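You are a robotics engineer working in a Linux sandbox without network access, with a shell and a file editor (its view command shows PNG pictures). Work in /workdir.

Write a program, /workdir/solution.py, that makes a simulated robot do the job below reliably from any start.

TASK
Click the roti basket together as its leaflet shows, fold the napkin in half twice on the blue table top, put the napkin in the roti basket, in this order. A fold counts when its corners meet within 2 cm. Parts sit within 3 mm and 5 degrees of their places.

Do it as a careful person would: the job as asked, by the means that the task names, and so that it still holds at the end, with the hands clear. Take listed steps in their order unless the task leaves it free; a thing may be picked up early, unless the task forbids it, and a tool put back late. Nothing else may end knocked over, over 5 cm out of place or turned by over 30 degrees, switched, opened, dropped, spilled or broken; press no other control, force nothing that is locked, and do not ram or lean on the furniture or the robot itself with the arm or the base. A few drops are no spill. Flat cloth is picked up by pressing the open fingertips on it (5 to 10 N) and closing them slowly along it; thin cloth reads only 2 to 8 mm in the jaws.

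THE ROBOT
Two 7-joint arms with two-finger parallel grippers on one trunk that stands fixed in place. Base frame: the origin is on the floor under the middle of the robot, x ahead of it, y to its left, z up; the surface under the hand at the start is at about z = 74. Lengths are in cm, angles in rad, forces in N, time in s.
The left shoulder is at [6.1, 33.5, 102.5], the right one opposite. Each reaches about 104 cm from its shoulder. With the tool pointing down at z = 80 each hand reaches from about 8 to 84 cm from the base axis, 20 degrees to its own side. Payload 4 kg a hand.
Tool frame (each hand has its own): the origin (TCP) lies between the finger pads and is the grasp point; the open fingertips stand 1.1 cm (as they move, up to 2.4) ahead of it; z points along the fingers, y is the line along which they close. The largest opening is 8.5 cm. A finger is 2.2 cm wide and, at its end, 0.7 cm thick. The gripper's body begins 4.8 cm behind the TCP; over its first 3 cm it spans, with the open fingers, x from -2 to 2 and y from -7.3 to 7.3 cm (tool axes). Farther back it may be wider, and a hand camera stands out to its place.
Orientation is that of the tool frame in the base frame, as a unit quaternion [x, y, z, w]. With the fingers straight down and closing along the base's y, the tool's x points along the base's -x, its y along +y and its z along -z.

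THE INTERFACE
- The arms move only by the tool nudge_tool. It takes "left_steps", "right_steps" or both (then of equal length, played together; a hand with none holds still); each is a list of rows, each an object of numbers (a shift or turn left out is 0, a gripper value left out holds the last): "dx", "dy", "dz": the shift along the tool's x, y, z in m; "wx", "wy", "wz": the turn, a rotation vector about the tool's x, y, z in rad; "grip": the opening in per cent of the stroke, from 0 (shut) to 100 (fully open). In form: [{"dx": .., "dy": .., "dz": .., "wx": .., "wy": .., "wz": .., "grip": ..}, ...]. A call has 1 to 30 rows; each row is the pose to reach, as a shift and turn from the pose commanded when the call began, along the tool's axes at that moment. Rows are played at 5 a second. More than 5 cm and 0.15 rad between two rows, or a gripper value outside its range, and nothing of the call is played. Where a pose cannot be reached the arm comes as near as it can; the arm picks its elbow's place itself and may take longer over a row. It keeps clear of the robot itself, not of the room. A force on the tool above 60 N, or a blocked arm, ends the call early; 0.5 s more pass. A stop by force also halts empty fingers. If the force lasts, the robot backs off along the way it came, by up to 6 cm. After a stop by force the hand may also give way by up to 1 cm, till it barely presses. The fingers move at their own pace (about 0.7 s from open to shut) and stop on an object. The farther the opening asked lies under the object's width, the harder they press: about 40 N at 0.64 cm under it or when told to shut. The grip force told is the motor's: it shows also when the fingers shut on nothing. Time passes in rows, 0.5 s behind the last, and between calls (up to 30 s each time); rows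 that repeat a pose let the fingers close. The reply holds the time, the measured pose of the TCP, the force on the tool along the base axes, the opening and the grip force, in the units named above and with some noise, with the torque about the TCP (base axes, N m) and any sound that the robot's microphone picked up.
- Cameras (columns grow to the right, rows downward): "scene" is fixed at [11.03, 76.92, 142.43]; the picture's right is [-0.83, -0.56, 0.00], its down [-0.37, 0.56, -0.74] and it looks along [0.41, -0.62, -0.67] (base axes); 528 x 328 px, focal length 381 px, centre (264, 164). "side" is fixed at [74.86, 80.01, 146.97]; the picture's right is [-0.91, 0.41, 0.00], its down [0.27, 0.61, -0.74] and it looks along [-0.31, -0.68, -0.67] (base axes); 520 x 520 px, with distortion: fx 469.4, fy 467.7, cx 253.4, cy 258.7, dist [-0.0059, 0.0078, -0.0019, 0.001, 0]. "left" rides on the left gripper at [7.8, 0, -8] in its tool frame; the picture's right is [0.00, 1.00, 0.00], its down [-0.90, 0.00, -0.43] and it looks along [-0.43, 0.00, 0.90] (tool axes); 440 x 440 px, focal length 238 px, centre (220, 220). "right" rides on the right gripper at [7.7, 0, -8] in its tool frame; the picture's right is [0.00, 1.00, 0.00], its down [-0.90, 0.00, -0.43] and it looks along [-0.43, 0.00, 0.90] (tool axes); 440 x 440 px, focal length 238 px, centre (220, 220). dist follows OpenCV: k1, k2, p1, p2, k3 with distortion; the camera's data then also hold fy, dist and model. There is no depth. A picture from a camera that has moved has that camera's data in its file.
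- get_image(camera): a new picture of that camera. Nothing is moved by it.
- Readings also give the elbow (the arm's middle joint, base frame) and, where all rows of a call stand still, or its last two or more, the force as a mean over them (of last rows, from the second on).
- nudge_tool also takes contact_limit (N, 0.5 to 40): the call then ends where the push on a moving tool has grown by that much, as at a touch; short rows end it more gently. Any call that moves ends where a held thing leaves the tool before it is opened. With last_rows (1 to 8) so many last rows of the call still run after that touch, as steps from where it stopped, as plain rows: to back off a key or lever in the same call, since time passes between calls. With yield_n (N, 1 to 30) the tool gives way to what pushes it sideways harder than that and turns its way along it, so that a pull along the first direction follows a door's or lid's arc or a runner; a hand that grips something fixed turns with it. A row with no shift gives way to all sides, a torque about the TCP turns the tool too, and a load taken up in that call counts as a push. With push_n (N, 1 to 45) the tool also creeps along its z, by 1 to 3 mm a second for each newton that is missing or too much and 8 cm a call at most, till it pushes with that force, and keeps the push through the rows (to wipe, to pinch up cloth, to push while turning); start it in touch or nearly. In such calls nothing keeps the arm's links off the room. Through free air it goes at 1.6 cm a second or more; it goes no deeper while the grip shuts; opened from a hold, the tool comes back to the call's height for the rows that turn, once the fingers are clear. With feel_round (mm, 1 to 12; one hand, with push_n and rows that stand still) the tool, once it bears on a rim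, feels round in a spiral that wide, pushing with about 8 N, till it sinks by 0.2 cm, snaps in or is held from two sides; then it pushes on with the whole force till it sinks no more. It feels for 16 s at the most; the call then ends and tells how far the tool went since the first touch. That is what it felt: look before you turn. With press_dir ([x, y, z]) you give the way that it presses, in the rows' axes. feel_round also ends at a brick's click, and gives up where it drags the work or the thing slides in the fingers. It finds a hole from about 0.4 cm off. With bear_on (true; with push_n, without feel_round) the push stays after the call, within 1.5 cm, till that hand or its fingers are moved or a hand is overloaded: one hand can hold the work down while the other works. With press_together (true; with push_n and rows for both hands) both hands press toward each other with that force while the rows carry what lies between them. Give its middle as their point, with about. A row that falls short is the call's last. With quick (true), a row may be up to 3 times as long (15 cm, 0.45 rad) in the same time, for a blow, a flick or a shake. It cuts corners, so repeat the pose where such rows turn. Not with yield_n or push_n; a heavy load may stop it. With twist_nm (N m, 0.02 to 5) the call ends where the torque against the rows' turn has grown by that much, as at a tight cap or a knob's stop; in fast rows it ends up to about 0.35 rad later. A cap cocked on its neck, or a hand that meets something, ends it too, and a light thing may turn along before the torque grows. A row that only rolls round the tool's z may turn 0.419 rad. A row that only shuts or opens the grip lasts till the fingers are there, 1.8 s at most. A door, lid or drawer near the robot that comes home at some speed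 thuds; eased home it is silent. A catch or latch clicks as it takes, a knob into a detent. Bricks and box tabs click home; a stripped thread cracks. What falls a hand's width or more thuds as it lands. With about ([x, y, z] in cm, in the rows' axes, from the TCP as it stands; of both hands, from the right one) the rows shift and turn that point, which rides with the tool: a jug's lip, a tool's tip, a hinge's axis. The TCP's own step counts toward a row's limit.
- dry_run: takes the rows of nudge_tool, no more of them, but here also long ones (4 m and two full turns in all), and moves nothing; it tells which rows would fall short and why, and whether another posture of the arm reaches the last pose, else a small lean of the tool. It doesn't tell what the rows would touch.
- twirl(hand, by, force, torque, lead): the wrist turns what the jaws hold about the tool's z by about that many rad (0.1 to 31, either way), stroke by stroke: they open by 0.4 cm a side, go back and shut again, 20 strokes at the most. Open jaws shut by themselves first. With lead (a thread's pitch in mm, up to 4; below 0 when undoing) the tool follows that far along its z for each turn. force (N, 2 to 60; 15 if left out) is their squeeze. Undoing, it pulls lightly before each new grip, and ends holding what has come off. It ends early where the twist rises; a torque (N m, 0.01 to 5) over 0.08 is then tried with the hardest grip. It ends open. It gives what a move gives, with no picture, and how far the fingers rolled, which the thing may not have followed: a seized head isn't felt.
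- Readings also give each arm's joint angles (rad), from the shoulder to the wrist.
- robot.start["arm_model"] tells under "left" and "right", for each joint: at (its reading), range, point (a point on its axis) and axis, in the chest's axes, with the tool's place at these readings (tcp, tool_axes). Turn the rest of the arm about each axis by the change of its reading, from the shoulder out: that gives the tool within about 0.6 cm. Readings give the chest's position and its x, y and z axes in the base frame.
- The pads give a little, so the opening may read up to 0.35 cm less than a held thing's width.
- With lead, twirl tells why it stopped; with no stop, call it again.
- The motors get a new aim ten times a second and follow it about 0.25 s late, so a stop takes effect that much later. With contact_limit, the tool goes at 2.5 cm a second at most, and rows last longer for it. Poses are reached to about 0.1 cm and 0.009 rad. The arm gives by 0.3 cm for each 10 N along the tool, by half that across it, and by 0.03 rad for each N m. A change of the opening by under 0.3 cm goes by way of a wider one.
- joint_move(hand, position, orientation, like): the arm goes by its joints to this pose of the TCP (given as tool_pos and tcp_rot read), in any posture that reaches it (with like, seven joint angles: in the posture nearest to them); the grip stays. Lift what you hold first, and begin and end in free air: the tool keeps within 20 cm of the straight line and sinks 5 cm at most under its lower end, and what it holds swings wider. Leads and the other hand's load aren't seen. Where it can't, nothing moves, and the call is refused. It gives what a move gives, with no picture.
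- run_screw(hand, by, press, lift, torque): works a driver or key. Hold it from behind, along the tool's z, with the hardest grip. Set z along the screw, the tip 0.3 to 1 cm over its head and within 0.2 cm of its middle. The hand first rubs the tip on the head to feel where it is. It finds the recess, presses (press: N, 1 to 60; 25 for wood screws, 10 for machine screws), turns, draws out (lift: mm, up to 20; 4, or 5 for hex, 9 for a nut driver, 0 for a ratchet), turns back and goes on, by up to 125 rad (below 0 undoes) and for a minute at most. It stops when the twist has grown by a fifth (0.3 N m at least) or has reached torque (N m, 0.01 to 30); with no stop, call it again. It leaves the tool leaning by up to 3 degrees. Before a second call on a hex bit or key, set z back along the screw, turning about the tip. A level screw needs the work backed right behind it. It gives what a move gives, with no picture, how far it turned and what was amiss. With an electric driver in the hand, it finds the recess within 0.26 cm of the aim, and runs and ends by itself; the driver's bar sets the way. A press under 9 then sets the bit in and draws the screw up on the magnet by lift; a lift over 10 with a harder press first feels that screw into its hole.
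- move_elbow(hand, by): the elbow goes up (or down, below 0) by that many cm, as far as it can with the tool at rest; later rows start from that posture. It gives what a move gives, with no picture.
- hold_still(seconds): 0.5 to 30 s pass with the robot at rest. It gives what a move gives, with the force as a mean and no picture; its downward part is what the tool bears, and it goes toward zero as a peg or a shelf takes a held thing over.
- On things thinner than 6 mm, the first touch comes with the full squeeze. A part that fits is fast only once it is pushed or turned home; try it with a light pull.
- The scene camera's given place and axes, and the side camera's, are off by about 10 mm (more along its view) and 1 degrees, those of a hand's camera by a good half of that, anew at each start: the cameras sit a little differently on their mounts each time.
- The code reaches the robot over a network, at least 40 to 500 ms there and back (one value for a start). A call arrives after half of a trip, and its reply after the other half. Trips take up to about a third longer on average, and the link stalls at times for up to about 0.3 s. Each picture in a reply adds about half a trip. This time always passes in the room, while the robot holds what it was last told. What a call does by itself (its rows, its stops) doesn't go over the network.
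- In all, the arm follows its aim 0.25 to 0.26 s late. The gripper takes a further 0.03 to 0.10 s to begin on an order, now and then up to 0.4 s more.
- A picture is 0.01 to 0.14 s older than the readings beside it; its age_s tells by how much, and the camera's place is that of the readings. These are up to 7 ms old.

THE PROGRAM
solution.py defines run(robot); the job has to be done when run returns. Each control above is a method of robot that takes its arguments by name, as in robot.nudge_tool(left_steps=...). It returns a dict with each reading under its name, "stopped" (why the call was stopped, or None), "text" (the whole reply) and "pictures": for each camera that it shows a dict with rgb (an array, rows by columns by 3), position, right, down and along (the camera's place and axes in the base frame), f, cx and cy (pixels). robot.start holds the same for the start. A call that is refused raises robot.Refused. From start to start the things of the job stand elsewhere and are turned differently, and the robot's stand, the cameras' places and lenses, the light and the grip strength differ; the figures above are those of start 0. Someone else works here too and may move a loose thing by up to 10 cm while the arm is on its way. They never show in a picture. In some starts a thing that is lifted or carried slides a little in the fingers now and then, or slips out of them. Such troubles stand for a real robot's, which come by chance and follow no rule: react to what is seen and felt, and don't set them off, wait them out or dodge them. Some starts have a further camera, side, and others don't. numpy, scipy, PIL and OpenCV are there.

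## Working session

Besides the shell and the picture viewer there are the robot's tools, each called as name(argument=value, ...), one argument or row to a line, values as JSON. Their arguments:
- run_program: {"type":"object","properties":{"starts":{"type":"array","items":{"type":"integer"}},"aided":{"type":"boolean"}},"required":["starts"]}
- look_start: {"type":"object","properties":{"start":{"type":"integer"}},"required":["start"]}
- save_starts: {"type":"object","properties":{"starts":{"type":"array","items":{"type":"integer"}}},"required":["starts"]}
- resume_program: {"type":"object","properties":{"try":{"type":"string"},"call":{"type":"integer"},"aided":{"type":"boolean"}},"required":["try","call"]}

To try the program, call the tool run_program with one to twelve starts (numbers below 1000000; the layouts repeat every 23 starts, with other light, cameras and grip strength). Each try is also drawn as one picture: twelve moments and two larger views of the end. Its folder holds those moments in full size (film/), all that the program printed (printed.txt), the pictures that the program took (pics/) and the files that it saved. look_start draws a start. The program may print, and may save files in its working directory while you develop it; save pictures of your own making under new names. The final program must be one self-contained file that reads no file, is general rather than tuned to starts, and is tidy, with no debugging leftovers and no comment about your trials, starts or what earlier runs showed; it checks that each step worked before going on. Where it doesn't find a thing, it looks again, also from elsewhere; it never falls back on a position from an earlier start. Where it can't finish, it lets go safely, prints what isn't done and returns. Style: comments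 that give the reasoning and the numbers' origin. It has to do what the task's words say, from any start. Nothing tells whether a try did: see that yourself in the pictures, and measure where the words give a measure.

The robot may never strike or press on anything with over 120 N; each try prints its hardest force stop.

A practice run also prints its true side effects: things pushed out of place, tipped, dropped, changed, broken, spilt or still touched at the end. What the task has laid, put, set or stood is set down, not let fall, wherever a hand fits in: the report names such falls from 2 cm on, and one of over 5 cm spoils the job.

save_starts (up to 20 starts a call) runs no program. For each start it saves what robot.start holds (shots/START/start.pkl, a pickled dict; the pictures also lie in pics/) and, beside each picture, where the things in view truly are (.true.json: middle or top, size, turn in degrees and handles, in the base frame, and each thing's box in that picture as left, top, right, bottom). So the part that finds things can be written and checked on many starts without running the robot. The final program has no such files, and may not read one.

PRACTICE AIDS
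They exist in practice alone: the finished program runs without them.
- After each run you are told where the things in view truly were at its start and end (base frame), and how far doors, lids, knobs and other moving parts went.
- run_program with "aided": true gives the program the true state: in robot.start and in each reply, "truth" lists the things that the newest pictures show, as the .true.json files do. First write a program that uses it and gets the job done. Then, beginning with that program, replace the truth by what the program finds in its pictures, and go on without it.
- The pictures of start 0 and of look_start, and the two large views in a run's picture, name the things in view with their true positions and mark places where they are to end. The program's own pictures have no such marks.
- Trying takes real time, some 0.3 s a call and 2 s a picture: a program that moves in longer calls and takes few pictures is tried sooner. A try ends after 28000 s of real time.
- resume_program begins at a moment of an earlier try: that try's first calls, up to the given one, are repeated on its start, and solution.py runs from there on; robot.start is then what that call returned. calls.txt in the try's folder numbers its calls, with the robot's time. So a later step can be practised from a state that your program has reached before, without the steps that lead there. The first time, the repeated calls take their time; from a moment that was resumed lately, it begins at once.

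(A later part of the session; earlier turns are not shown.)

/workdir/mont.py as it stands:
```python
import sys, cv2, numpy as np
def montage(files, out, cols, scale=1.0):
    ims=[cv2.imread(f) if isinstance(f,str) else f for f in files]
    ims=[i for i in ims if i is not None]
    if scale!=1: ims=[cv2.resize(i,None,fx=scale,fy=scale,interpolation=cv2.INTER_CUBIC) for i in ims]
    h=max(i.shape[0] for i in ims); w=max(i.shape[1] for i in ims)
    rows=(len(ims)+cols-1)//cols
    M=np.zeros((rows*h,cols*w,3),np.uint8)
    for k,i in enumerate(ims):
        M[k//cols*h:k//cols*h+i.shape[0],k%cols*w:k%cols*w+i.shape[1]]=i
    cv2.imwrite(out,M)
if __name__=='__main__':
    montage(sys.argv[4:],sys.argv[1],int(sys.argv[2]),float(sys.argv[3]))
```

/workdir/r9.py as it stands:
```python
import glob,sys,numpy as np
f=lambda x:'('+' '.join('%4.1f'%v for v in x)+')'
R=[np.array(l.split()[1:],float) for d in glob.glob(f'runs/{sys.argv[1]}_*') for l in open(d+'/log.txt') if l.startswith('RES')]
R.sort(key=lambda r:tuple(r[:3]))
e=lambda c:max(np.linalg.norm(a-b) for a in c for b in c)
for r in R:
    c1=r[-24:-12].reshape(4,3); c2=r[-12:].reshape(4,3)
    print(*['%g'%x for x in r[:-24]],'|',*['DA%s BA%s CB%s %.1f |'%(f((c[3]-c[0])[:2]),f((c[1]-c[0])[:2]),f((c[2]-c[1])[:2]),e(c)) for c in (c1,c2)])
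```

```bash
cd /workdir && python r9.py 030 && python - <<'EOF'
import glob,cv2
from mont import montage
fs=sorted(glob.glob('runs/030*/f3r.png'),key=lambda f:int(f.split('start')[1].split('/')[0]))
fo=[f.replace('f3r','over') for f in fs]
montage(fo[:8:2]+fs[:8:2],'v/a.png',4,1)
EOF
```

```text
0 1.5 172 6 | DA(-0.1 -0.5) BA( 1.5 -30.3) CB( 0.4 -0.4) 30.8 | DA(-0.3 -0.4) BA( 2.2 -2.5) CB(-0.9  1.8) 3.3 |
0 1.5 172 2 | DA(-0.1 -0.4) BA( 1.6 -30.2) CB( 0.4 -0.4) 30.7 | DA(-0.4 -0.4) BA( 2.4 -2.6) CB(-0.4  1.4) 3.6 |
0 1.5 172 10 | DA(-0.1 -0.4) BA( 1.2 -30.3) CB( 0.6 -0.3) 30.7 | DA(-0.2 -0.3) BA( 2.0 -2.4) CB(-1.0  1.9) 3.1 |
0 1.5 176 3 | DA( 0.0 -0.5) BA( 1.6 -30.2) CB( 0.3 -0.5) 30.8 | DA(-0.4 -0.5) BA( 1.2 -1.5) CB(-1.1  1.8) 2.1 |
0 1.5 176 7 | DA( 0.0 -0.6) BA( 1.7 -30.2) CB( 0.3 -0.6) 30.9 | DA(-0.4 -0.5) BA( 1.3 -1.5) CB(-1.0  1.7) 2.0 |
0 1.5 176 11 | DA(-0.1 -0.4) BA( 1.4 -30.2) CB( 0.5 -0.4) 30.7 | DA(-0.5 -0.4) BA( 1.2 -1.9) CB(-0.6  1.4) 2.3 |
0 3 172 8 | DA(-0.4 -0.5) BA( 1.4 -30.3) CB( 0.3 -0.3) 30.6 | DA(-0.5 -0.5) BA( 2.1 -2.8) CB(-1.1  1.8) 3.5 |
0 3 172 0 | DA(-0.4 -0.4) BA( 1.1 -30.3) CB( 0.3 -0.3) 30.6 | DA(-0.6 -0.3) BA( 1.8 -2.2) CB(-1.2  1.8) 3.1 |
0 3 172 4 | DA(-0.5 -0.4) BA( 1.3 -30.3) CB( 0.3 -0.3) 30.6 | DA(-0.5 -0.4) BA( 2.1 -2.5) CB(-1.1  1.9) 3.3 |
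0 3 176 5 | DA( 0.1 -0.7) BA( 2.0 -30.2) CB( 0.3 -0.6) 30.9 | DA( 0.1 -0.7) BA( 1.5 -2.2) CB(-1.5  2.2) 2.7 |
0 3 176 1 | DA(-0.4 -0.4) BA( 1.6 -30.2) CB( 0.2 -0.4) 30.7 | DA(-0.5 -0.4) BA( 1.3 -1.6) CB(-0.7  1.3) 2.2 |
0 3 176 9 | DA(-0.5 -0.4) BA( 1.5 -30.2) CB( 0.3 -0.3) 30.6 | DA(-0.6 -0.4) BA( 1.4 -1.6) CB(-1.0  1.4) 2.3 |
1 1.5 172 6 | DA(-0.3 -0.4) BA( 2.2 -2.5) CB(-0.9  1.8) 3.3 | DA(-0.3 -0.4) BA( 1.9 -2.1) CB(-0.6  1.5) 2.8 |
1 1.5 172 2 | DA(-0.4 -0.4) BA( 2.4 -2.6) CB(-0.4  1.4) 3.6 | DA(-0.3 -0.4) BA( 2.5 -2.4) CB(-0.3  1.2) 3.5 |
1 1.5 172 10 | DA(-0.2 -0.3) BA( 2.0 -2.4) CB(-1.0  1.9) 3.1 | DA(-0.3 -0.4) BA( 1.7 -2.1) CB(-0.7  1.6) 2.7 |
1 1.5 176 3 | DA(-0.4 -0.5) BA( 1.2 -1.5) CB(-1.1  1.8) 2.1 | DA(-0.3 -0.5) BA( 0.9 -1.1) CB(-0.8  1.4) 1.6 |
1 1.5 176 7 | DA(-0.4 -0.5) BA( 1.3 -1.5) CB(-1.0  1.7) 2.0 | DA(-0.3 -0.5) BA( 1.1 -1.3) CB(-0.7  1.4) 1.7 |
1 1.5 176 11 | DA(-0.5 -0.4) BA( 1.2 -1.9) CB(-0.6  1.4) 2.3 | DA(-0.5 -0.4) BA( 1.1 -1.7) CB(-0.4  1.2) 2.1 |
1 3 172 8 | DA(-0.5 -0.5) BA( 2.1 -2.8) CB(-1.1  1.8) 3.5 | DA(-0.5 -0.5) BA( 1.7 -2.4) CB(-0.7  1.4) 3.0 |
1 3 172 0 | DA(-0.6 -0.3) BA( 1.8 -2.2) CB(-1.2  1.8) 3.1 | DA(-0.5 -0.4) BA( 1.3 -1.6) CB(-0.6  1.2) 2.2 |
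1 3 172 4 | DA(-0.5 -0.4) BA( 2.1 -2.5) CB(-1.1  1.9) 3.3 | DA(-0.5 -0.4) BA( 1.8 -1.9) CB(-0.8  1.3) 2.8 |
1 3 176 5 | DA( 0.1 -0.7) BA( 1.5 -2.2) CB(-1.5  2.2) 2.7 | DA( 0.1 -0.7) BA( 0.9 -1.7) CB(-0.9  1.7) 2.0 |
1 3 176 1 | DA(-0.5 -0.4) BA( 1.3 -1.6) CB(-0.7  1.3) 2.2 | DA(-0.5 -0.5) BA( 0.9 -1.3) CB(-0.4  1.0) 1.6 |
1 3 176 9 | DA(-0.6 -0.4) BA( 1.4 -1.6) CB(-1.0  1.4) 2.3 | DA(-0.6 -0.5) BA( 0.9 -1.2) CB(-0.4  1.0) 1.7 |
2 0 0.27 0 | DA(-0.5 -0.4) BA( 1.3 -1.6) CB(-0.6  1.2) 2.2 | DA(-0.5 -0.4) BA( 1.0 -2.1) CB(-0.5  1.4) 2.3 |
2 0 0.28 3 | DA(-0.3 -0.5) BA( 0.9 -1.1) CB(-0.8  1.4) 1.6 | DA(-0.4 -0.5) BA( 0.8 -2.0) CB(-0.7  1.6) 2.2 |
2 0 0.32 1 | DA(-0.5 -0.5) BA( 0.9 -1.3) CB(-0.4  1.0) 1.6 | DA(-0.5 -0.4) BA( 1.0 -2.0) CB(-0.5  1.5) 2.3 |
2 0 1.26 2 | DA(-0.3 -0.4) BA( 2.5 -2.4) CB(-0.3  1.2) 3.5 | DA(-0.4  0.0) BA( 2.4 -2.4) CB(-0.4  1.5) 3.7 |
2 1 0.25 7 | DA(-0.3 -0.5) BA( 1.1 -1.3) CB(-0.7  1.4) 1.7 | DA(-0.3 -0.5) BA( 1.0 -2.1) CB(-0.7  1.7) 2.4 |
2 1 0.26 5 | DA( 0.1 -0.7) BA( 0.9 -1.7) CB(-0.9  1.7) 2.0 | DA( 0.1 -0.7) BA( 1.0 -2.3) CB(-0.9  1.9) 2.5 |
2 1 0.28 4 | DA(-0.5 -0.4) BA( 1.8 -1.9) CB(-0.8  1.3) 2.8 | DA(-0.4 -0.4) BA( 1.7 -2.3) CB(-0.6  1.6) 2.9 |
2 1 0.43 6 | DA(-0.3 -0.4) BA( 1.9 -2.1) CB(-0.6  1.5) 2.8 | DA(-0.3 -0.4) BA( 1.7 -2.4) CB(-0.5  1.7) 3.0 |
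2 2 0.28 11 | DA(-0.5 -0.4) BA( 1.1 -1.7) CB(-0.4  1.2) 2.1 | DA(-0.4 -0.5) BA( 1.1 -2.2) CB(-0.5  1.6) 2.5 |
2 2 0.34 10 | DA(-0.3 -0.4) BA( 1.7 -2.1) CB(-0.7  1.6) 2.7 | DA(-0.2 -0.4) BA( 1.7 -2.3) CB(-0.7  1.9) 2.9 |
2 2 0.39 9 | DA(-0.6 -0.5) BA( 0.9 -1.2) CB(-0.4  1.0) 1.7 | DA(-0.6 -0.4) BA( 0.9 -1.7) CB(-0.4  1.5) 2.0 |
2 2 1.06 8 | DA(-0.5 -0.5) BA( 1.7 -2.4) CB(-0.7  1.4) 3.0 | DA(-0.4 -0.5) BA( 1.6 -3.1) CB(-0.6  1.8) 3.5 |
3 0 0.27 0 | DA(-0.9 -0.9) BA(-0.6 -2.7) CB(-0.1  1.3) 2.9 | DA(-1.0 -0.9) BA(-0.6 -2.8) CB(-0.1  1.4) 2.9 |
3 0 0.28 3 | DA(-0.7 -1.3) BA(-0.7 -2.9) CB(-0.2  1.6) 3.0 | DA(-0.8 -1.2) BA(-0.7 -2.8) CB(-0.2  1.5) 2.9 |
3 0 0.32 1 | DA(-0.8 -0.9) BA(-0.4 -2.8) CB(-0.1  1.5) 2.9 | DA(-0.8 -0.9) BA(-0.4 -2.8) CB(-0.1  1.5) 2.9 |
3 0 1.26 2 | DA(-0.6 -0.4) BA( 1.4 -4.9) CB(-0.3  1.7) 5.1 | DA(-0.6 -0.4) BA( 1.4 -4.9) CB(-0.3  1.7) 5.1 |
3 1 0.25 7 | DA(-0.7 -1.3) BA(-0.6 -2.8) CB(-0.4  1.6) 2.9 | DA(-0.8 -1.2) BA(-0.7 -2.8) CB(-0.4  1.6) 2.9 |
3 1 0.26 5 | DA(-0.6 -1.0) BA(-0.9 -2.8) CB(-0.1  1.7) 3.0 | DA(-0.6 -1.0) BA(-0.8 -2.7) CB(-0.2  1.6) 2.9 |
3 1 0.28 4 | DA(-0.7 -1.3) BA( 0.3 -3.3) CB(-0.4  1.5) 3.4 | DA(-0.7 -1.3) BA( 0.3 -3.3) CB(-0.4  1.5) 3.4 |
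3 1 0.43 6 | DA(-0.8 -0.4) BA(-0.4 -2.5) CB( 0.0  1.6) 2.6 | DA(-0.8 -0.4) BA(-0.4 -2.5) CB( 0.0  1.6) 2.6 |
3 2 0.28 11 | DA(-0.9 -0.3) BA(-0.7 -2.7) CB(-0.1  1.7) 2.8 | DA(-0.9 -0.3) BA(-0.7 -2.7) CB(-0.1  1.8) 2.8 |
3 2 0.34 10 | DA(-0.5 -0.5) BA( 0.1 -3.0) CB(-0.3  1.9) 3.0 | DA(-0.5 -0.4) BA( 0.1 -3.0) CB(-0.3  1.9) 3.0 |
3 2 0.39 9 | DA(-1.0 -0.7) BA( 0.0 -2.6) CB(-0.5  1.7) 2.6 | DA(-1.0 -0.7) BA( 0.0 -2.6) CB(-0.5  1.7) 2.6 |
3 2 1.06 8 | DA(-0.9 -0.7) BA( 0.9 -6.0) CB(-0.7  3.5) 6.2 | DA(-0.9 -0.7) BA( 0.9 -5.9) CB(-0.7  3.5) 6.1 |
4 0 0.27 0 | DA(-1.0 -0.9) BA(-0.6 -2.8) CB(-0.1  1.4) 2.9 | DA(-1.0 -0.9) BA(-0.6 -2.8) CB(-0.1  1.4) 2.9 |
4 0 0.28 3 | DA(-0.8 -1.2) BA(-0.7 -2.8) CB(-0.2  1.5) 2.9 | DA(-0.8 -1.2) BA(-0.7 -2.8) CB(-0.2  1.5) 2.9 |
4 0 0.32 1 | DA(-0.8 -0.9) BA(-0.4 -2.8) CB(-0.1  1.5) 2.9 | DA(-0.8 -0.9) BA(-0.4 -2.8) CB(-0.1  1.5) 2.9 |
4 0 1.26 2 | DA(-0.6 -0.4) BA( 1.4 -4.9) CB(-0.3  1.7) 5.1 | DA(-0.6 -0.4) BA( 1.4 -4.9) CB(-0.3  1.7) 5.1 |
4 1 0.25 7 | DA(-0.8 -1.2) BA(-0.7 -2.8) CB(-0.4  1.6) 2.9 | DA(-0.8 -1.2) BA(-0.7 -2.8) CB(-0.4  1.6) 2.9 |
4 1 0.26 5 | DA(-0.6 -1.0) BA(-0.8 -2.7) CB(-0.2  1.6) 2.9 | DA(-0.6 -1.0) BA(-0.8 -2.7) CB(-0.2  1.6) 2.9 |
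4 1 0.28 4 | DA(-0.7 -1.3) BA( 0.3 -3.3) CB(-0.4  1.5) 3.4 | DA(-0.7 -1.3) BA( 0.3 -3.3) CB(-0.4  1.5) 3.4 |
4 1 0.43 6 | DA(-0.8 -0.4) BA(-0.4 -2.5) CB( 0.0  1.6) 2.6 | DA(-0.8 -0.4) BA(-0.4 -2.5) CB( 0.0  1.6) 2.6 |
4 2 0.28 11 | DA(-0.9 -0.3) BA(-0.7 -2.7) CB(-0.1  1.8) 2.8 | DA(-0.9 -0.3) BA(-0.7 -2.7) CB(-0.1  1.8) 2.8 |
4 2 0.34 10 | DA(-0.5 -0.4) BA( 0.1 -3.0) CB(-0.3  1.9) 3.0 | DA(-0.5 -0.4) BA( 0.1 -3.0) CB(-0.3  1.9) 3.0 |
4 2 0.39 9 | DA(-1.0 -0.7) BA( 0.0 -2.6) CB(-0.5  1.7) 2.6 | DA(-1.0 -0.7) BA( 0.0 -2.6) CB(-0.5  1.7) 2.6 |
4 2 1.06 8 | DA(-0.9 -0.7) BA( 0.9 -5.9) CB(-0.7  3.5) 6.1 | DA(-0.9 -0.7) BA( 0.9 -5.9) CB(-0.7  3.5) 6.1 |
```

View /workdir/v/a.png

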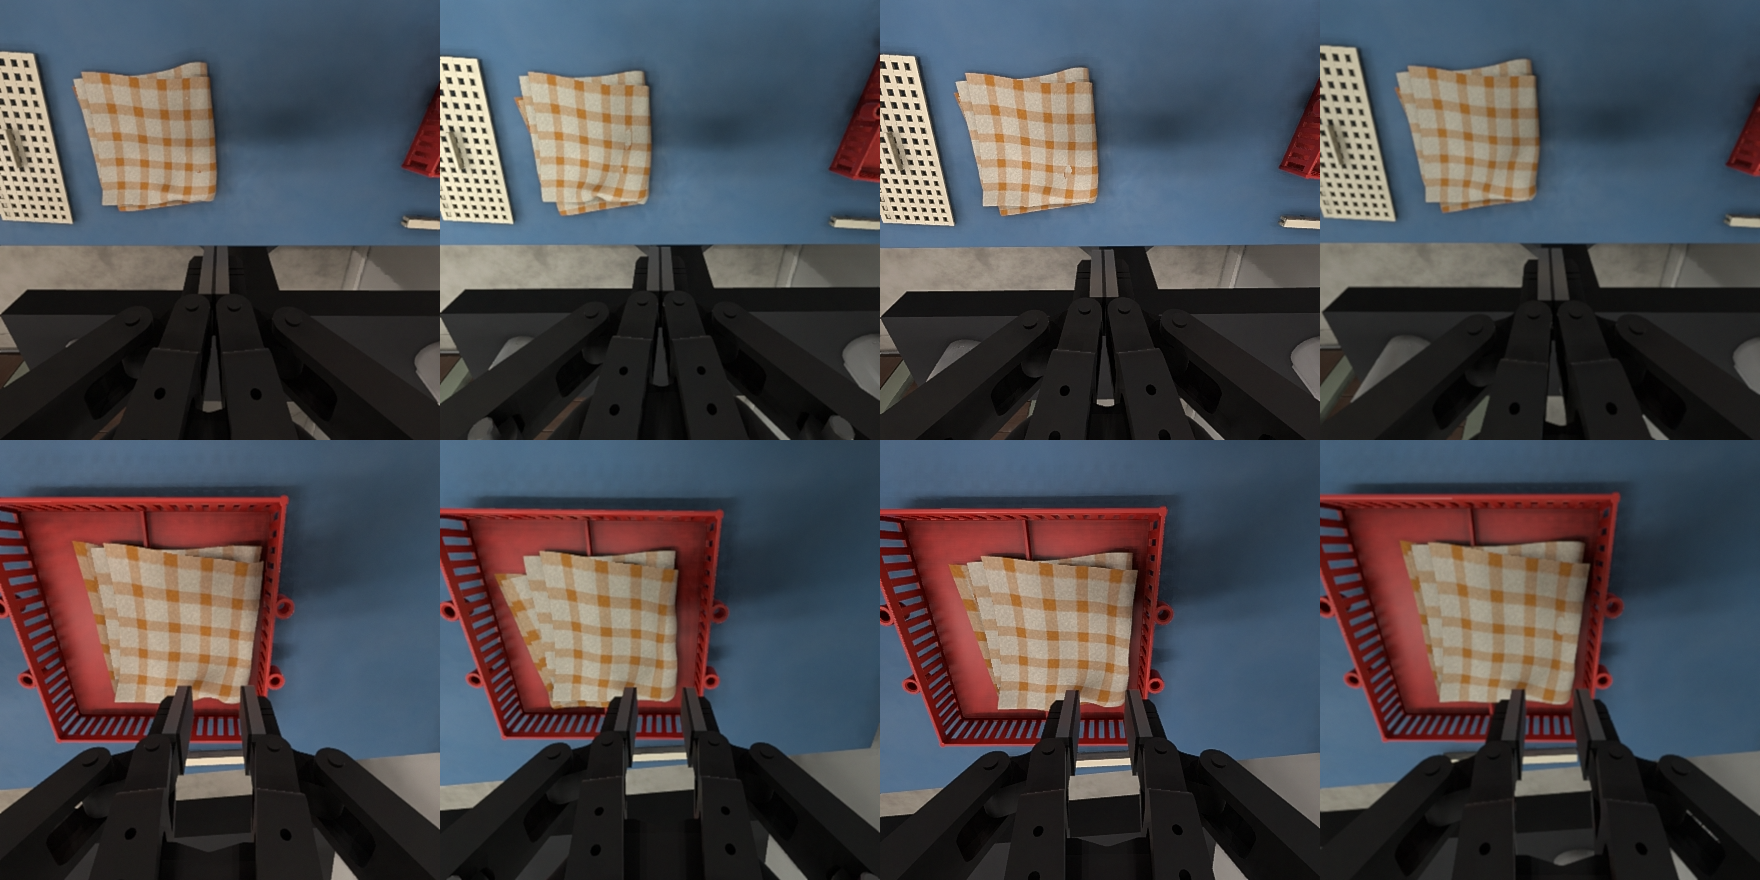

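```bash
cd /workdir; python r9.py 025 | tail -12; python r9.py 028 | tail -36 | cut -c1-130; cat c12.py | tail -16
```

```text
100.3 7 1.15 | DA(-0.8 -0.3) BA(-0.8  0.7) CB(-1.8  1.6) 3.5 | DA(-1.0 -0.4) BA(-1.3 -0.3) CB(-1.3  1.6) 2.9 |
100.3 9 0.41 | DA(-0.7 -0.3) BA(-2.4  1.1) CB(-1.5  1.2) 4.5 | DA(-0.7 -0.7) BA(-2.9 -0.5) CB(-0.5  1.6) 3.6 |
100.45 7 0.28 | DA(-1.0 -0.3) BA(-5.4 -1.0) CB(-1.2  0.7) 6.6 | DA(-1.2 -0.5) BA(-4.4 -0.5) CB(-1.7  1.3) 6.2 |
100.45 9 0.31 | DA(-1.0 -0.3) BA( 0.4 -0.3) CB(-1.6  1.5) 2.2 | DA(-0.3 -3.1) BA( 0.8 -3.2) CB(-1.2  1.5) 3.4 |
112.3 7 0.29 | DA(-1.1 -0.2) BA(-6.9  2.3) CB(-1.7  0.9) 9.2 | DA(-1.2 -0.9) BA(-6.6  1.6) CB(-1.1  1.1) 8.2 |
112.3 9 0.85 | DA(-1.1 -0.2) BA(-8.9  0.0) CB(-0.7  0.5) 9.6 | DA(-1.4  0.6) BA(-7.4  1.1) CB(-1.4  1.1) 9.1 |
112.45 7 0.87 | DA(-0.9 -0.3) BA(-0.5  0.6) CB(-1.6  1.1) 2.7 | DA(-1.1  0.2) BA(-1.9 -0.2) CB(-0.5  1.5) 2.7 |
112.45 9 1.04 | DA(-0.9 -0.2) BA(-0.1  0.8) CB(-1.0  1.2) 2.3 | DA(-1.0 -0.2) BA( 0.3 -1.0) CB(-0.8  1.4) 1.6 |
130.3 7 1.16 | DA(-0.8 -0.4) BA( 0.0  0.2) CB(-1.6  1.4) 2.3 | DA(-0.9  0.0) BA(-0.9 -0.7) CB(-1.0  1.9) 2.2 |
130.3 9 0.37 | DA(-0.8 -0.4) BA( 1.7 -1.7) CB(-1.4  1.5) 2.8 | DA(-1.0 -0.7) BA( 0.2 -2.7) CB(-1.0  1.7) 2.8 |
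130.45 7 0.32 | DA(-1.8 -0.1) BA(-4.1  1.5) CB(-1.9  0.9) 6.5 | DA(-1.7 -0.2) BA(-2.6  1.6) CB(-1.5  1.6) 5.2 |
130.45 9 0.28 | DA(-1.2 -0.2) BA(-1.0  1.0) CB(-0.5  0.6) 2.2 | DA(-1.1  0.3) BA(-0.7 -2.0) CB(-1.0  2.7) 2.9 |
3 0 1.2 6 | DA(-1.7  0.2) BA(-0.2  1.1) CB( 0.4 -0.4) 2.0 | DA(-1.1  0.5) BA( 0.4  1.4) CB( 0.4 -0.4) 2.0 |
3 0 1.5 0 | DA(-1.7  0.5) BA(-0.3  1.4) CB( 0.6 -0.4) 2.1 | DA(-1.0  0.9) BA( 0.4  1.8) CB( 0.6 -0.4) 2.1 |
3 0 2.2 3 | DA(-1.5  0.4) BA(-0.1  1.3) CB( 0.3 -0.5) 1.7 | DA(-0.9  0.8) BA( 0.5  1.7) CB( 0.3 -0.5) 1.8 |
3 0 3 9 | DA(-0.9  1.2) BA(-0.3  0.6) CB( 0.3 -0.5) 1.5 | DA(-0.8  1.2) BA(-0.3  0.6) CB( 0.3 -0.5) 1.4 |
3 1 1.2 7 | DA(-0.9  0.8) BA( 0.9  2.0) CB( 0.3 -0.5) 2.2 | DA(-0.9  0.8) BA( 0.9  2.0) CB( 0.3 -0.5) 2.2 |
3 1 1.5 1 | DA(-0.2  1.6) BA( 4.3  4.4) CB( 0.1 -0.6) 6.2 | DA(-0.3  1.6) BA( 4.2  4.4) CB( 0.1 -0.6) 6.1 |
3 1 2.2 4 | DA(-0.3  1.4) BA( 4.1  4.2) CB( 0.2 -0.6) 5.9 | DA(-0.3  1.4) BA( 4.1  4.2) CB( 0.2 -0.6) 5.9 |
3 1 3 10 | DA(-0.9  1.2) BA( 3.6  3.6) CB( 0.0 -0.5) 5.1 | DA(-0.9  1.2) BA( 3.6  3.6) CB( 0.0 -0.5) 5.1 |
3 2 1.2 8 | DA(-1.4  0.7) BA( 1.0  2.5) CB( 0.1 -0.7) 3.0 | DA(-1.4  0.7) BA( 1.0  2.5) CB( 0.1 -0.7) 3.0 |
3 2 1.5 2 | DA(-1.7  0.4) BA( 0.8  1.9) CB( 0.4 -0.5) 3.1 | DA(-1.6  0.4) BA( 0.9  1.9) CB( 0.4 -0.5) 3.1 |
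3 2 2.2 5 | DA(-1.9  0.2) BA( 0.7  2.0) CB( 0.5 -0.6) 3.3 | DA(-1.8  0.2) BA( 0.8  2.0) CB( 0.5 -0.6) 3.3 |
3 2 3 11 | DA(-1.2  0.9) BA( 0.6  1.1) CB( 0.2 -0.5) 2.0 | DA(-1.2  0.9) BA( 0.6  1.2) CB( 0.2 -0.5) 2.0 |
4 0 1.2 6 | DA(-1.1  0.5) BA( 0.4  1.4) CB( 0.4 -0.4) 2.0 | DA(-0.8  0.4) BA( 0.7  1.3) CB( 0.5 -0.4) 2.1 |
4 0 1.5 0 | DA(-1.0  0.9) BA( 0.4  1.8) CB( 0.6 -0.4) 2.1 | DA(-1.1  0.7) BA( 0.3  1.5) CB( 0.5 -0.3) 2.0 |
4 0 2.2 3 | DA(-0.9  0.8) BA( 0.5  1.7) CB( 0.3 -0.5) 1.8 | DA(-1.0  0.6) BA( 0.4  1.6) CB( 0.3 -0.5) 1.8 |
4 0 3 9 | DA(-0.8  1.2) BA(-0.3  0.6) CB( 0.3 -0.5) 1.4 | DA(-0.8  0.9) BA(-0.2  0.2) CB( 0.2 -0.4) 1.4 |
4 1 1.2 7 | DA(-0.9  0.8) BA( 0.9  2.0) CB( 0.3 -0.5) 2.2 | DA(-0.9  0.8) BA( 0.8  2.1) CB( 0.4 -0.5) 2.3 |
4 1 1.5 1 | DA(-0.3  1.6) BA( 4.2  4.4) CB( 0.1 -0.6) 6.1 | DA(-0.4  1.4) BA( 3.9  4.6) CB( 0.2 -0.6) 6.0 |
4 1 2.2 4 | DA(-0.3  1.4) BA( 4.1  4.2) CB( 0.2 -0.6) 5.9 | DA(-0.4  1.3) BA( 3.8  4.4) CB( 0.2 -0.6) 5.8 |
4 1 3 10 | DA(-0.9  1.2) BA( 3.6  3.6) CB( 0.0 -0.5) 5.1 | DA(-1.1  0.7) BA( 3.3  3.3) CB( 0.1 -0.4) 5.1 |
4 2 1.2 8 | DA(-1.4  0.7) BA( 1.0  2.5) CB( 0.1 -0.7) 3.0 | DA(-1.4  0.4) BA( 0.9  2.3) CB( 0.1 -0.7) 3.0 |
4 2 1.5 2 | DA(-1.6  0.4) BA( 0.9  1.9) CB( 0.4 -0.5) 3.1 | DA(-1.6  0.3) BA( 0.8  2.0) CB( 0.3 -0.5) 3.0 |
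4 2 2.2 5 | DA(-1.8  0.2) BA( 0.8  2.0) CB( 0.5 -0.6) 3.3 | DA(-1.4 -0.1) BA( 1.3  1.8) CB( 0.4 -0.7) 3.3 |
4 2 3 11 | DA(-1.2  0.9) BA( 0.6  1.2) CB( 0.2 -0.5) 2.0 | DA(-1.2  0.5) BA( 0.6  0.9) CB( 0.2 -0.4) 2.0 |
5 0 1.2 0.31 | DA(-1.4  0.4) BA( 0.9  2.3) CB( 0.1 -0.7) 3.0 | DA(-1.9 -0.7) BA(-0.1 -1.2) CB( 0.1 -0.5) 2.1 |
5 0 1.2 0.29 | DA(-0.8  0.4) BA( 0.7  1.3) CB( 0.5 -0.4) 2.1 | DA(-1.3 -0.6) BA( 0.1 -1.3) CB( 0.4 -0.4) 2.1 |
5 0 1.5 0.27 | DA(-1.1  0.7) BA( 0.3  1.5) CB( 0.5 -0.3) 2.0 | DA(-1.3 -0.4) BA(-0.5 -1.6) CB( 0.5 -0.3) 2.0 |
5 0 1.5 0.32 | DA(-1.6  0.3) BA( 0.8  2.0) CB( 0.3 -0.5) 3.0 | DA(-2.4 -1.0) BA(-0.3 -1.3) CB( 0.2 -0.4) 2.6 |
5 0 2.2 0.64 | DA(-0.4  1.3) BA( 3.8  4.4) CB( 0.2 -0.6) 5.8 | DA(-1.2  0.0) BA( 2.3  2.0) CB( 0.2 -0.5) 4.0 |
5 0 3 0.94 | DA(-1.1  0.7) BA( 3.3  3.3) CB( 0.1 -0.4) 5.1 | DA(-2.1 -1.0) BA( 1.7  1.1) CB( 0.1 -0.3) 4.3 |
5 1 1.2 0.33 | DA(-0.9  0.8) BA( 0.8  2.1) CB( 0.4 -0.5) 2.3 | DA(-1.6 -0.6) BA( 0.0 -0.6) CB( 0.3 -0.4) 1.9 |
5 1 1.5 0.32 | DA(-0.4  1.4) BA( 3.9  4.6) CB( 0.2 -0.6) 6.0 | DA(-1.5 -0.4) BA( 2.0  2.5) CB( 0.3 -0.6) 4.5 |
5 1 2.2 0.29 | DA(-1.0  0.6) BA( 0.4  1.6) CB( 0.3 -0.5) 1.8 | DA(-1.6 -0.6) BA(-0.5 -1.4) CB( 0.2 -0.4) 1.8 |
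5 1 2.2 0.29 | DA(-1.4 -0.1) BA( 1.3  1.8) CB( 0.4 -0.7) 3.3 | DA(-1.5 -0.8) BA( 0.5 -0.3) CB( 0.4 -0.5) 2.4 |
5 1 3 0.29 | DA(-0.8  0.9) BA(-0.2  0.2) CB( 0.2 -0.4) 1.4 | DA(-1.3 -0.1) BA(-0.9 -1.9) CB( 0.2 -0.4) 2.4 |
5 1 3 0.21 | DA(-1.2  0.5) BA( 0.6  0.9) CB( 0.2 -0.4) 2.0 | DA(-1.5 -0.3) BA(-0.1 -1.5) CB( 0.2 -0.4) 2.3 |
        a.move(h,T(0.2,1.8,50),T(0.2,1.8,50),grip=1.2); a.move(h,T(3.2,2.2,50),T(5,5,45),T(3,10,0),step=0.8)
    elif k%3==1:
        a.move(h,T(0,1.6),T(0,1.6),grip=1.0); a.move(h,T(0.5,1.2),T(4.5,0.9),T(5,5),step=0.5)
    else:
        a.move(h,T(1,2.2),step=0.5); a.move(h,T(1,2.2),T(1,2.2),grip=2.1); a.move(h,T(3,3.5),T(3,8),step=0.8)
    c3=nap(a,'f2'); print('RES',2,k%3,ins,k,*c2.ravel(),*c3.ravel())
    for rep,w in enumerate((0,9)):
        a.move(h,T(-1,5,0,w),grip=0); a.move(h,T(-0.5,2.5,0,w),T(1.2,1.0,0,w),step=0.6); a.nudge(left_steps=[{}]*8,push_n=3)
        a.move(h,T(1.2,6,0,w),step=1.5); c4=nap(a,f'pr{rep}'); print('RES',3+rep,k%3,ins,k,*c3.ravel(),*c4.ravel()); c3=c4
    a.move(h,Pose(O-d*6+12*UP,down(0)))
    K=np.array(tru(a,'napkin')[0]['corners']); nose=np.sort((K-O)@u)[2:].mean(); print('K',K.tolist(),nose)
    P=scoop(a,h,O-d*5.5+nose*u,-u,12,(4.5,3.2)[k%2]); op=a.opening(h); c4=nap(a,'pin3'); t0=P.point([0,0,TIP])
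    Q=lambda s,z,th:tips_at(at_height(t0,74+z)+s*u,down(yaw-90,th,yaw+180))
    a.move(h,Q(2,3,12),Q(8,7,12),Q(12,7,6),Q(16,5,0),Q(20,1.5,0),step=1.2); c4=nap(a,'laid3')
    a.move(h,Q(20,1.5,0),Q(20,1.5,0),grip=2.5); a.move(h,Q(21,4,0),Q(21,12,0),step=1); c4=nap(a,'f3'); shot(a,h,'f3r')
    print('RES',5,k%2,ins,op,*c3.ravel(),*c4.ravel())
```

```bash
cd /workdir && python - <<'EOF'
import glob,cv2,pickle,numpy as np
from mont import montage
def ortho(f,x0,y0,z=74.6,S=22,n=24):
    p=pickle.load(open(f,'rb'))['pic']
    X,Y=np.meshgrid(x0+n/2-np.arange(n*S)/S,y0+n/2-np.arange(n*S)/S,indexing='ij')
    P=np.stack([X,Y,np.full_like(X,z)],-1)-p['position']
    u=p['cx']+p['f']*(P@p['right'])/(P@p['along']); v=p['cy']+p['f']*(P@p['down'])/(P@p['along'])
    return cv2.remap(p['rgb'][...,::-1].copy(),u.astype('f4'),v.astype('f4'),cv2.INTER_CUBIC)
ims=[ortho(f'runs/030_start{s}/over.pkl',44,15) for s in (28,74,212)]+[ortho(f'runs/030_start{s}/f3r.pkl',50.5,-27) for s in (28,74,212)]
montage(ims,'v/a.png',3)
EOF
```

```text
(no output)
```

View /workdir/v/a.png

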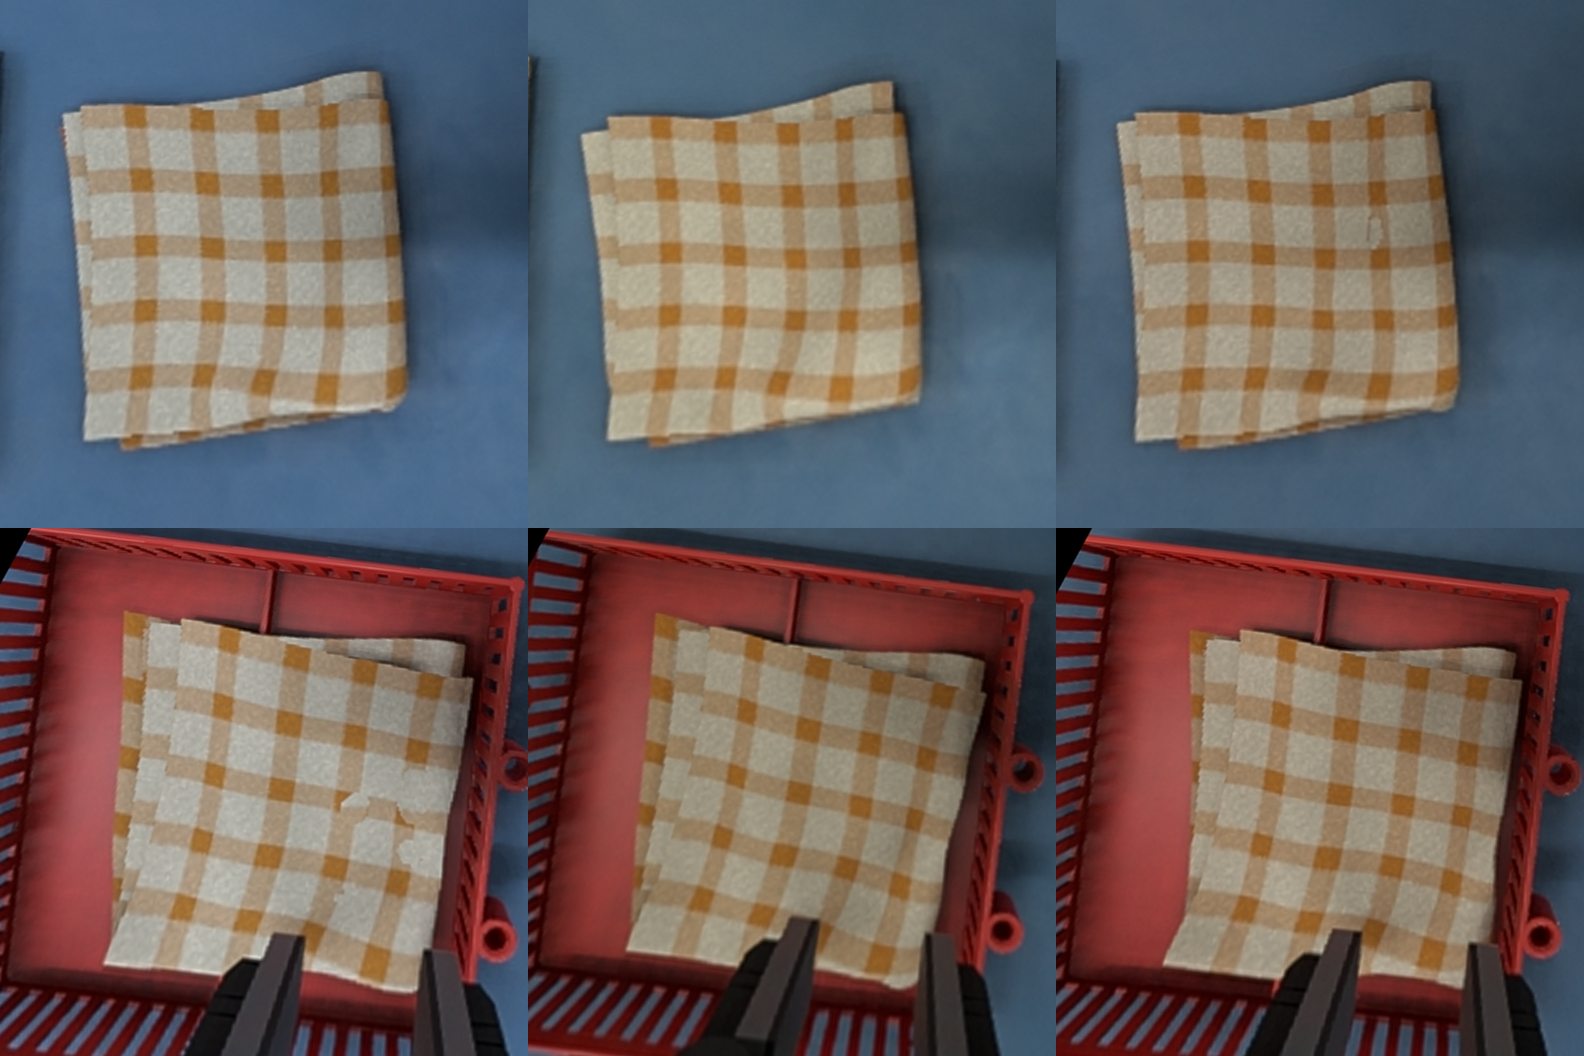

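```bash
cd /workdir && python - <<'EOF'
import glob,numpy as np
np.set_printoptions(precision=1,suppress=True,linewidth=200)
def R(run): return sorted([np.array(l.split()[1:],float) for d in glob.glob(f'runs/{run}_*') for l in open(d+'/log.txt') if l.startswith('RES')],key=lambda r:tuple(r[:3]))
for r in R('025'):
    if 12<=r[0]<=15:
        c1=r[-24:-12].reshape(4,3); c2=r[-12:].reshape(4,3); print(r[:3],*(c2-c1)[:,:2], '| z',c1[:,2])
for r in R('030'):
    if r[0] in(1,2):
        c1=r[-24:-12].reshape(4,3); c2=r[-12:].reshape(4,3); print(r[:3],*(c2-c1)[:,:2],'| z',c1[:,2])
EOF
python - <<'EOF'
import glob,cv2
from mont import montage
ims=[]
for s in (28,51,143,235):
    for n in ('pr','pin3','laid3'):
        im=cv2.imread(f'/workdir/runs/030_start{s}/{n}.png'); ims.append(im)
montage(ims[:6],'/workdir/v/a.png',3,1)
EOF
```

```text
[12.  0.  3.] [0. 0.] [-0.1  0.1] [0. 0.] [0.  0.1] | z [74.1 74.4 74.1 74.2]
[12.  4.  3.] [-0.2  0.3] [-0.2  0.3] [-0.2  0.3] [-0.1  0.2] | z [74.1 74.4 74.1 74.2]
[12.  8.  3.] [-0.1  0.2] [-0.2  0.3] [-0.1  0.2] [-0.2  0.2] | z [74.1 74.3 74.2 74.2]
[13.  1.  3.] [0. 0.] [0. 0.] [0. 0.] [0. 0.] | z [74.1 74.2 74.1 74.2]
[13.  5.  3.] [0. 0.] [0. 0.] [0. 0.] [0. 0.] | z [74.1 74.3 74.1 74.2]
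[13.  9.  3.] [-0.1  0.2] [-0.1  0.2] [-0.2  0.2] [-0.2  0.3] | z [74.1 74.4 74.1 74.2]
[14.  2.  3.] [-0.6  0.5] [-0.6  0.6] [-0.7  0.5] [-0.7  0.5] | z [74.1 74.4 74.1 74.2]
[14.  6.  3.] [-0.8  0.7] [-0.9  0.7] [-0.9  0.6] [-0.8  0.7] | z [74.1 74.3 74.1 74.2]
[14. 10.  3.] [-1.3  1.1] [-1.4  1.1] [-1.4  1. ] [-1.3  1.1] | z [74.1 74.4 74.1 74.2]
[15.  3.  3.] [0. 0.] [ 0.1 -0.1] [0.1 0. ] [0. 0.] | z [74.1 74.5 74.2 74.2]
[15.  7.  3.] [ 0.1 -0.2] [ 0.1 -0.1] [ 0.1 -0.1] [ 0.1 -0.1] | z [74.1 74.4 74.1 74.2]
[15. 11.  3.] [ 0.5 -0.6] [ 0.5 -0.6] [ 0.5 -0.5] [ 0.4 -0.6] | z [74.1 74.3 74.1 74.2]
[  1.    1.5 172. ] [-1.2  0.5] [-1.5  0.9] [-1.2  0.6] [-1.2  0.5] | z [74.1 74.3 74.1 74.2]
[  1.    1.5 172. ] [-1.3  0.5] [-1.2  0.7] [-1.1  0.5] [-1.2  0.5] | z [74.1 74.3 74.1 74.2]
[  1.    1.5 172. ] [-1.2  0.6] [-1.5  0.9] [-1.2  0.6] [-1.3  0.5] | z [74.1 74.4 74.2 74.2]
[  1.    1.5 176. ] [-1.3  0.6] [-1.6  1. ] [-1.3  0.6] [-1.2  0.6] | z [74.1 74.4 74.2 74.2]
[  1.    1.5 176. ] [-1.3  0.5] [-1.5  0.7] [-1.2  0.4] [-1.2  0.5] | z [74.1 74.4 74.3 74.2]
[  1.    1.5 176. ] [-1.2  0.5] [-1.3  0.7] [-1.1  0.5] [-1.2  0.5] | z [74.1 74.4 74.2 74.2]
[  1.   3. 172.] [-1.2  0.4] [-1.6  0.8] [-1.2  0.4] [-1.2  0.4] | z [74.1 74.4 74.2 74.2]
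[  1.   3. 172.] [-1.2  0.5] [-1.7  1.1] [-1.1  0.5] [-1.1  0.4] | z [74.1 74.4 74.2 74.2]
[  1.   3. 172.] [-1.3  0.6] [-1.6  1.2] [-1.3  0.6] [-1.3  0.6] | z [74.1 74.4 74.2 74.2]
[  1.   3. 176.] [-1.2  0.4] [-1.8  0.9] [-1.2  0.4] [-1.2  0.4] | z [74.1 74.4 74.2 74.1]
[  1.   3. 176.] [-1.2  0.6] [-1.6  0.9] [-1.3  0.6] [-1.2  0.5] | z [74.1 74.4 74.2 74.2]
[  1.   3. 176.] [-1.1  0.5] [-1.6  0.9] [-1.   0.5] [-1.1  0.4] | z [74.1 74.4 74.2 74.2]
[2.  0.  0.3] [-0.3  2.4] [-0.6  1.9] [-0.5  2.1] [-0.3  2.4] | z [74.1 74.4 74.2 74.2]
[2.  0.  0.3] [-0.2  2.4] [-0.3  1.5] [-0.2  1.7] [-0.3  2.4] | z [74.1 74.5 74.2 74.2]
[2.  0.  0.3] [-0.5  2.4] [-0.4  1.7] [-0.5  2.2] [-0.5  2.5] | z [74.1 74.4 74.2 74.2]
[2.  0.  1.3] [-0.8  3.4] [-0.9  3.4] [-1.   3.7] [-0.9  3.8] | z [74.1 74.3 74.1 74.2]
[2.  1.  0.2] [-0.1  1.1] [-0.2  0.3] [-0.2  0.6] [-0.1  1.1] | z [74.1 74.5 74.3 74.2]
[2.  1.  0.3] [-0.2  0.8] [-0.1  0.2] [-0.1  0.4] [-0.2  0.8] | z [74.1 74.5 74.2 74.1]
[2.  1.  0.3] [-0.4  1. ] [-0.5  0.6] [-0.3  0.9] [-0.3  1. ] | z [74.1 74.4 74.2 74.2]
[2.  1.  0.4] [-0.4  1.2] [-0.6  0.9] [-0.5  1.1] [-0.4  1.2] | z [74.1 74.4 74.1 74.2]
[2.  2.  0.3] [-0.5  3.1] [-0.5  2.6] [-0.6  3. ] [-0.4  3. ] | z [74.1 74.4 74.2 74.2]
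[2.  2.  0.3] [-0.6  3. ] [-0.6  2.8] [-0.6  3.1] [-0.5  3. ] | z [74.1 74.4 74.2 74.2]
[2.  2.  0.4] [-0.4  1.4] [-0.4  0.9] [-0.4  1.4] [-0.4  1.5] | z [74.1 74.4 74.2 74.2]
[2.  2.  1.1] [-0.4  2.1] [-0.5  1.4] [-0.4  1.8] [-0.3  2.1] | z [74.1 74.4 74.2 74.2]
```

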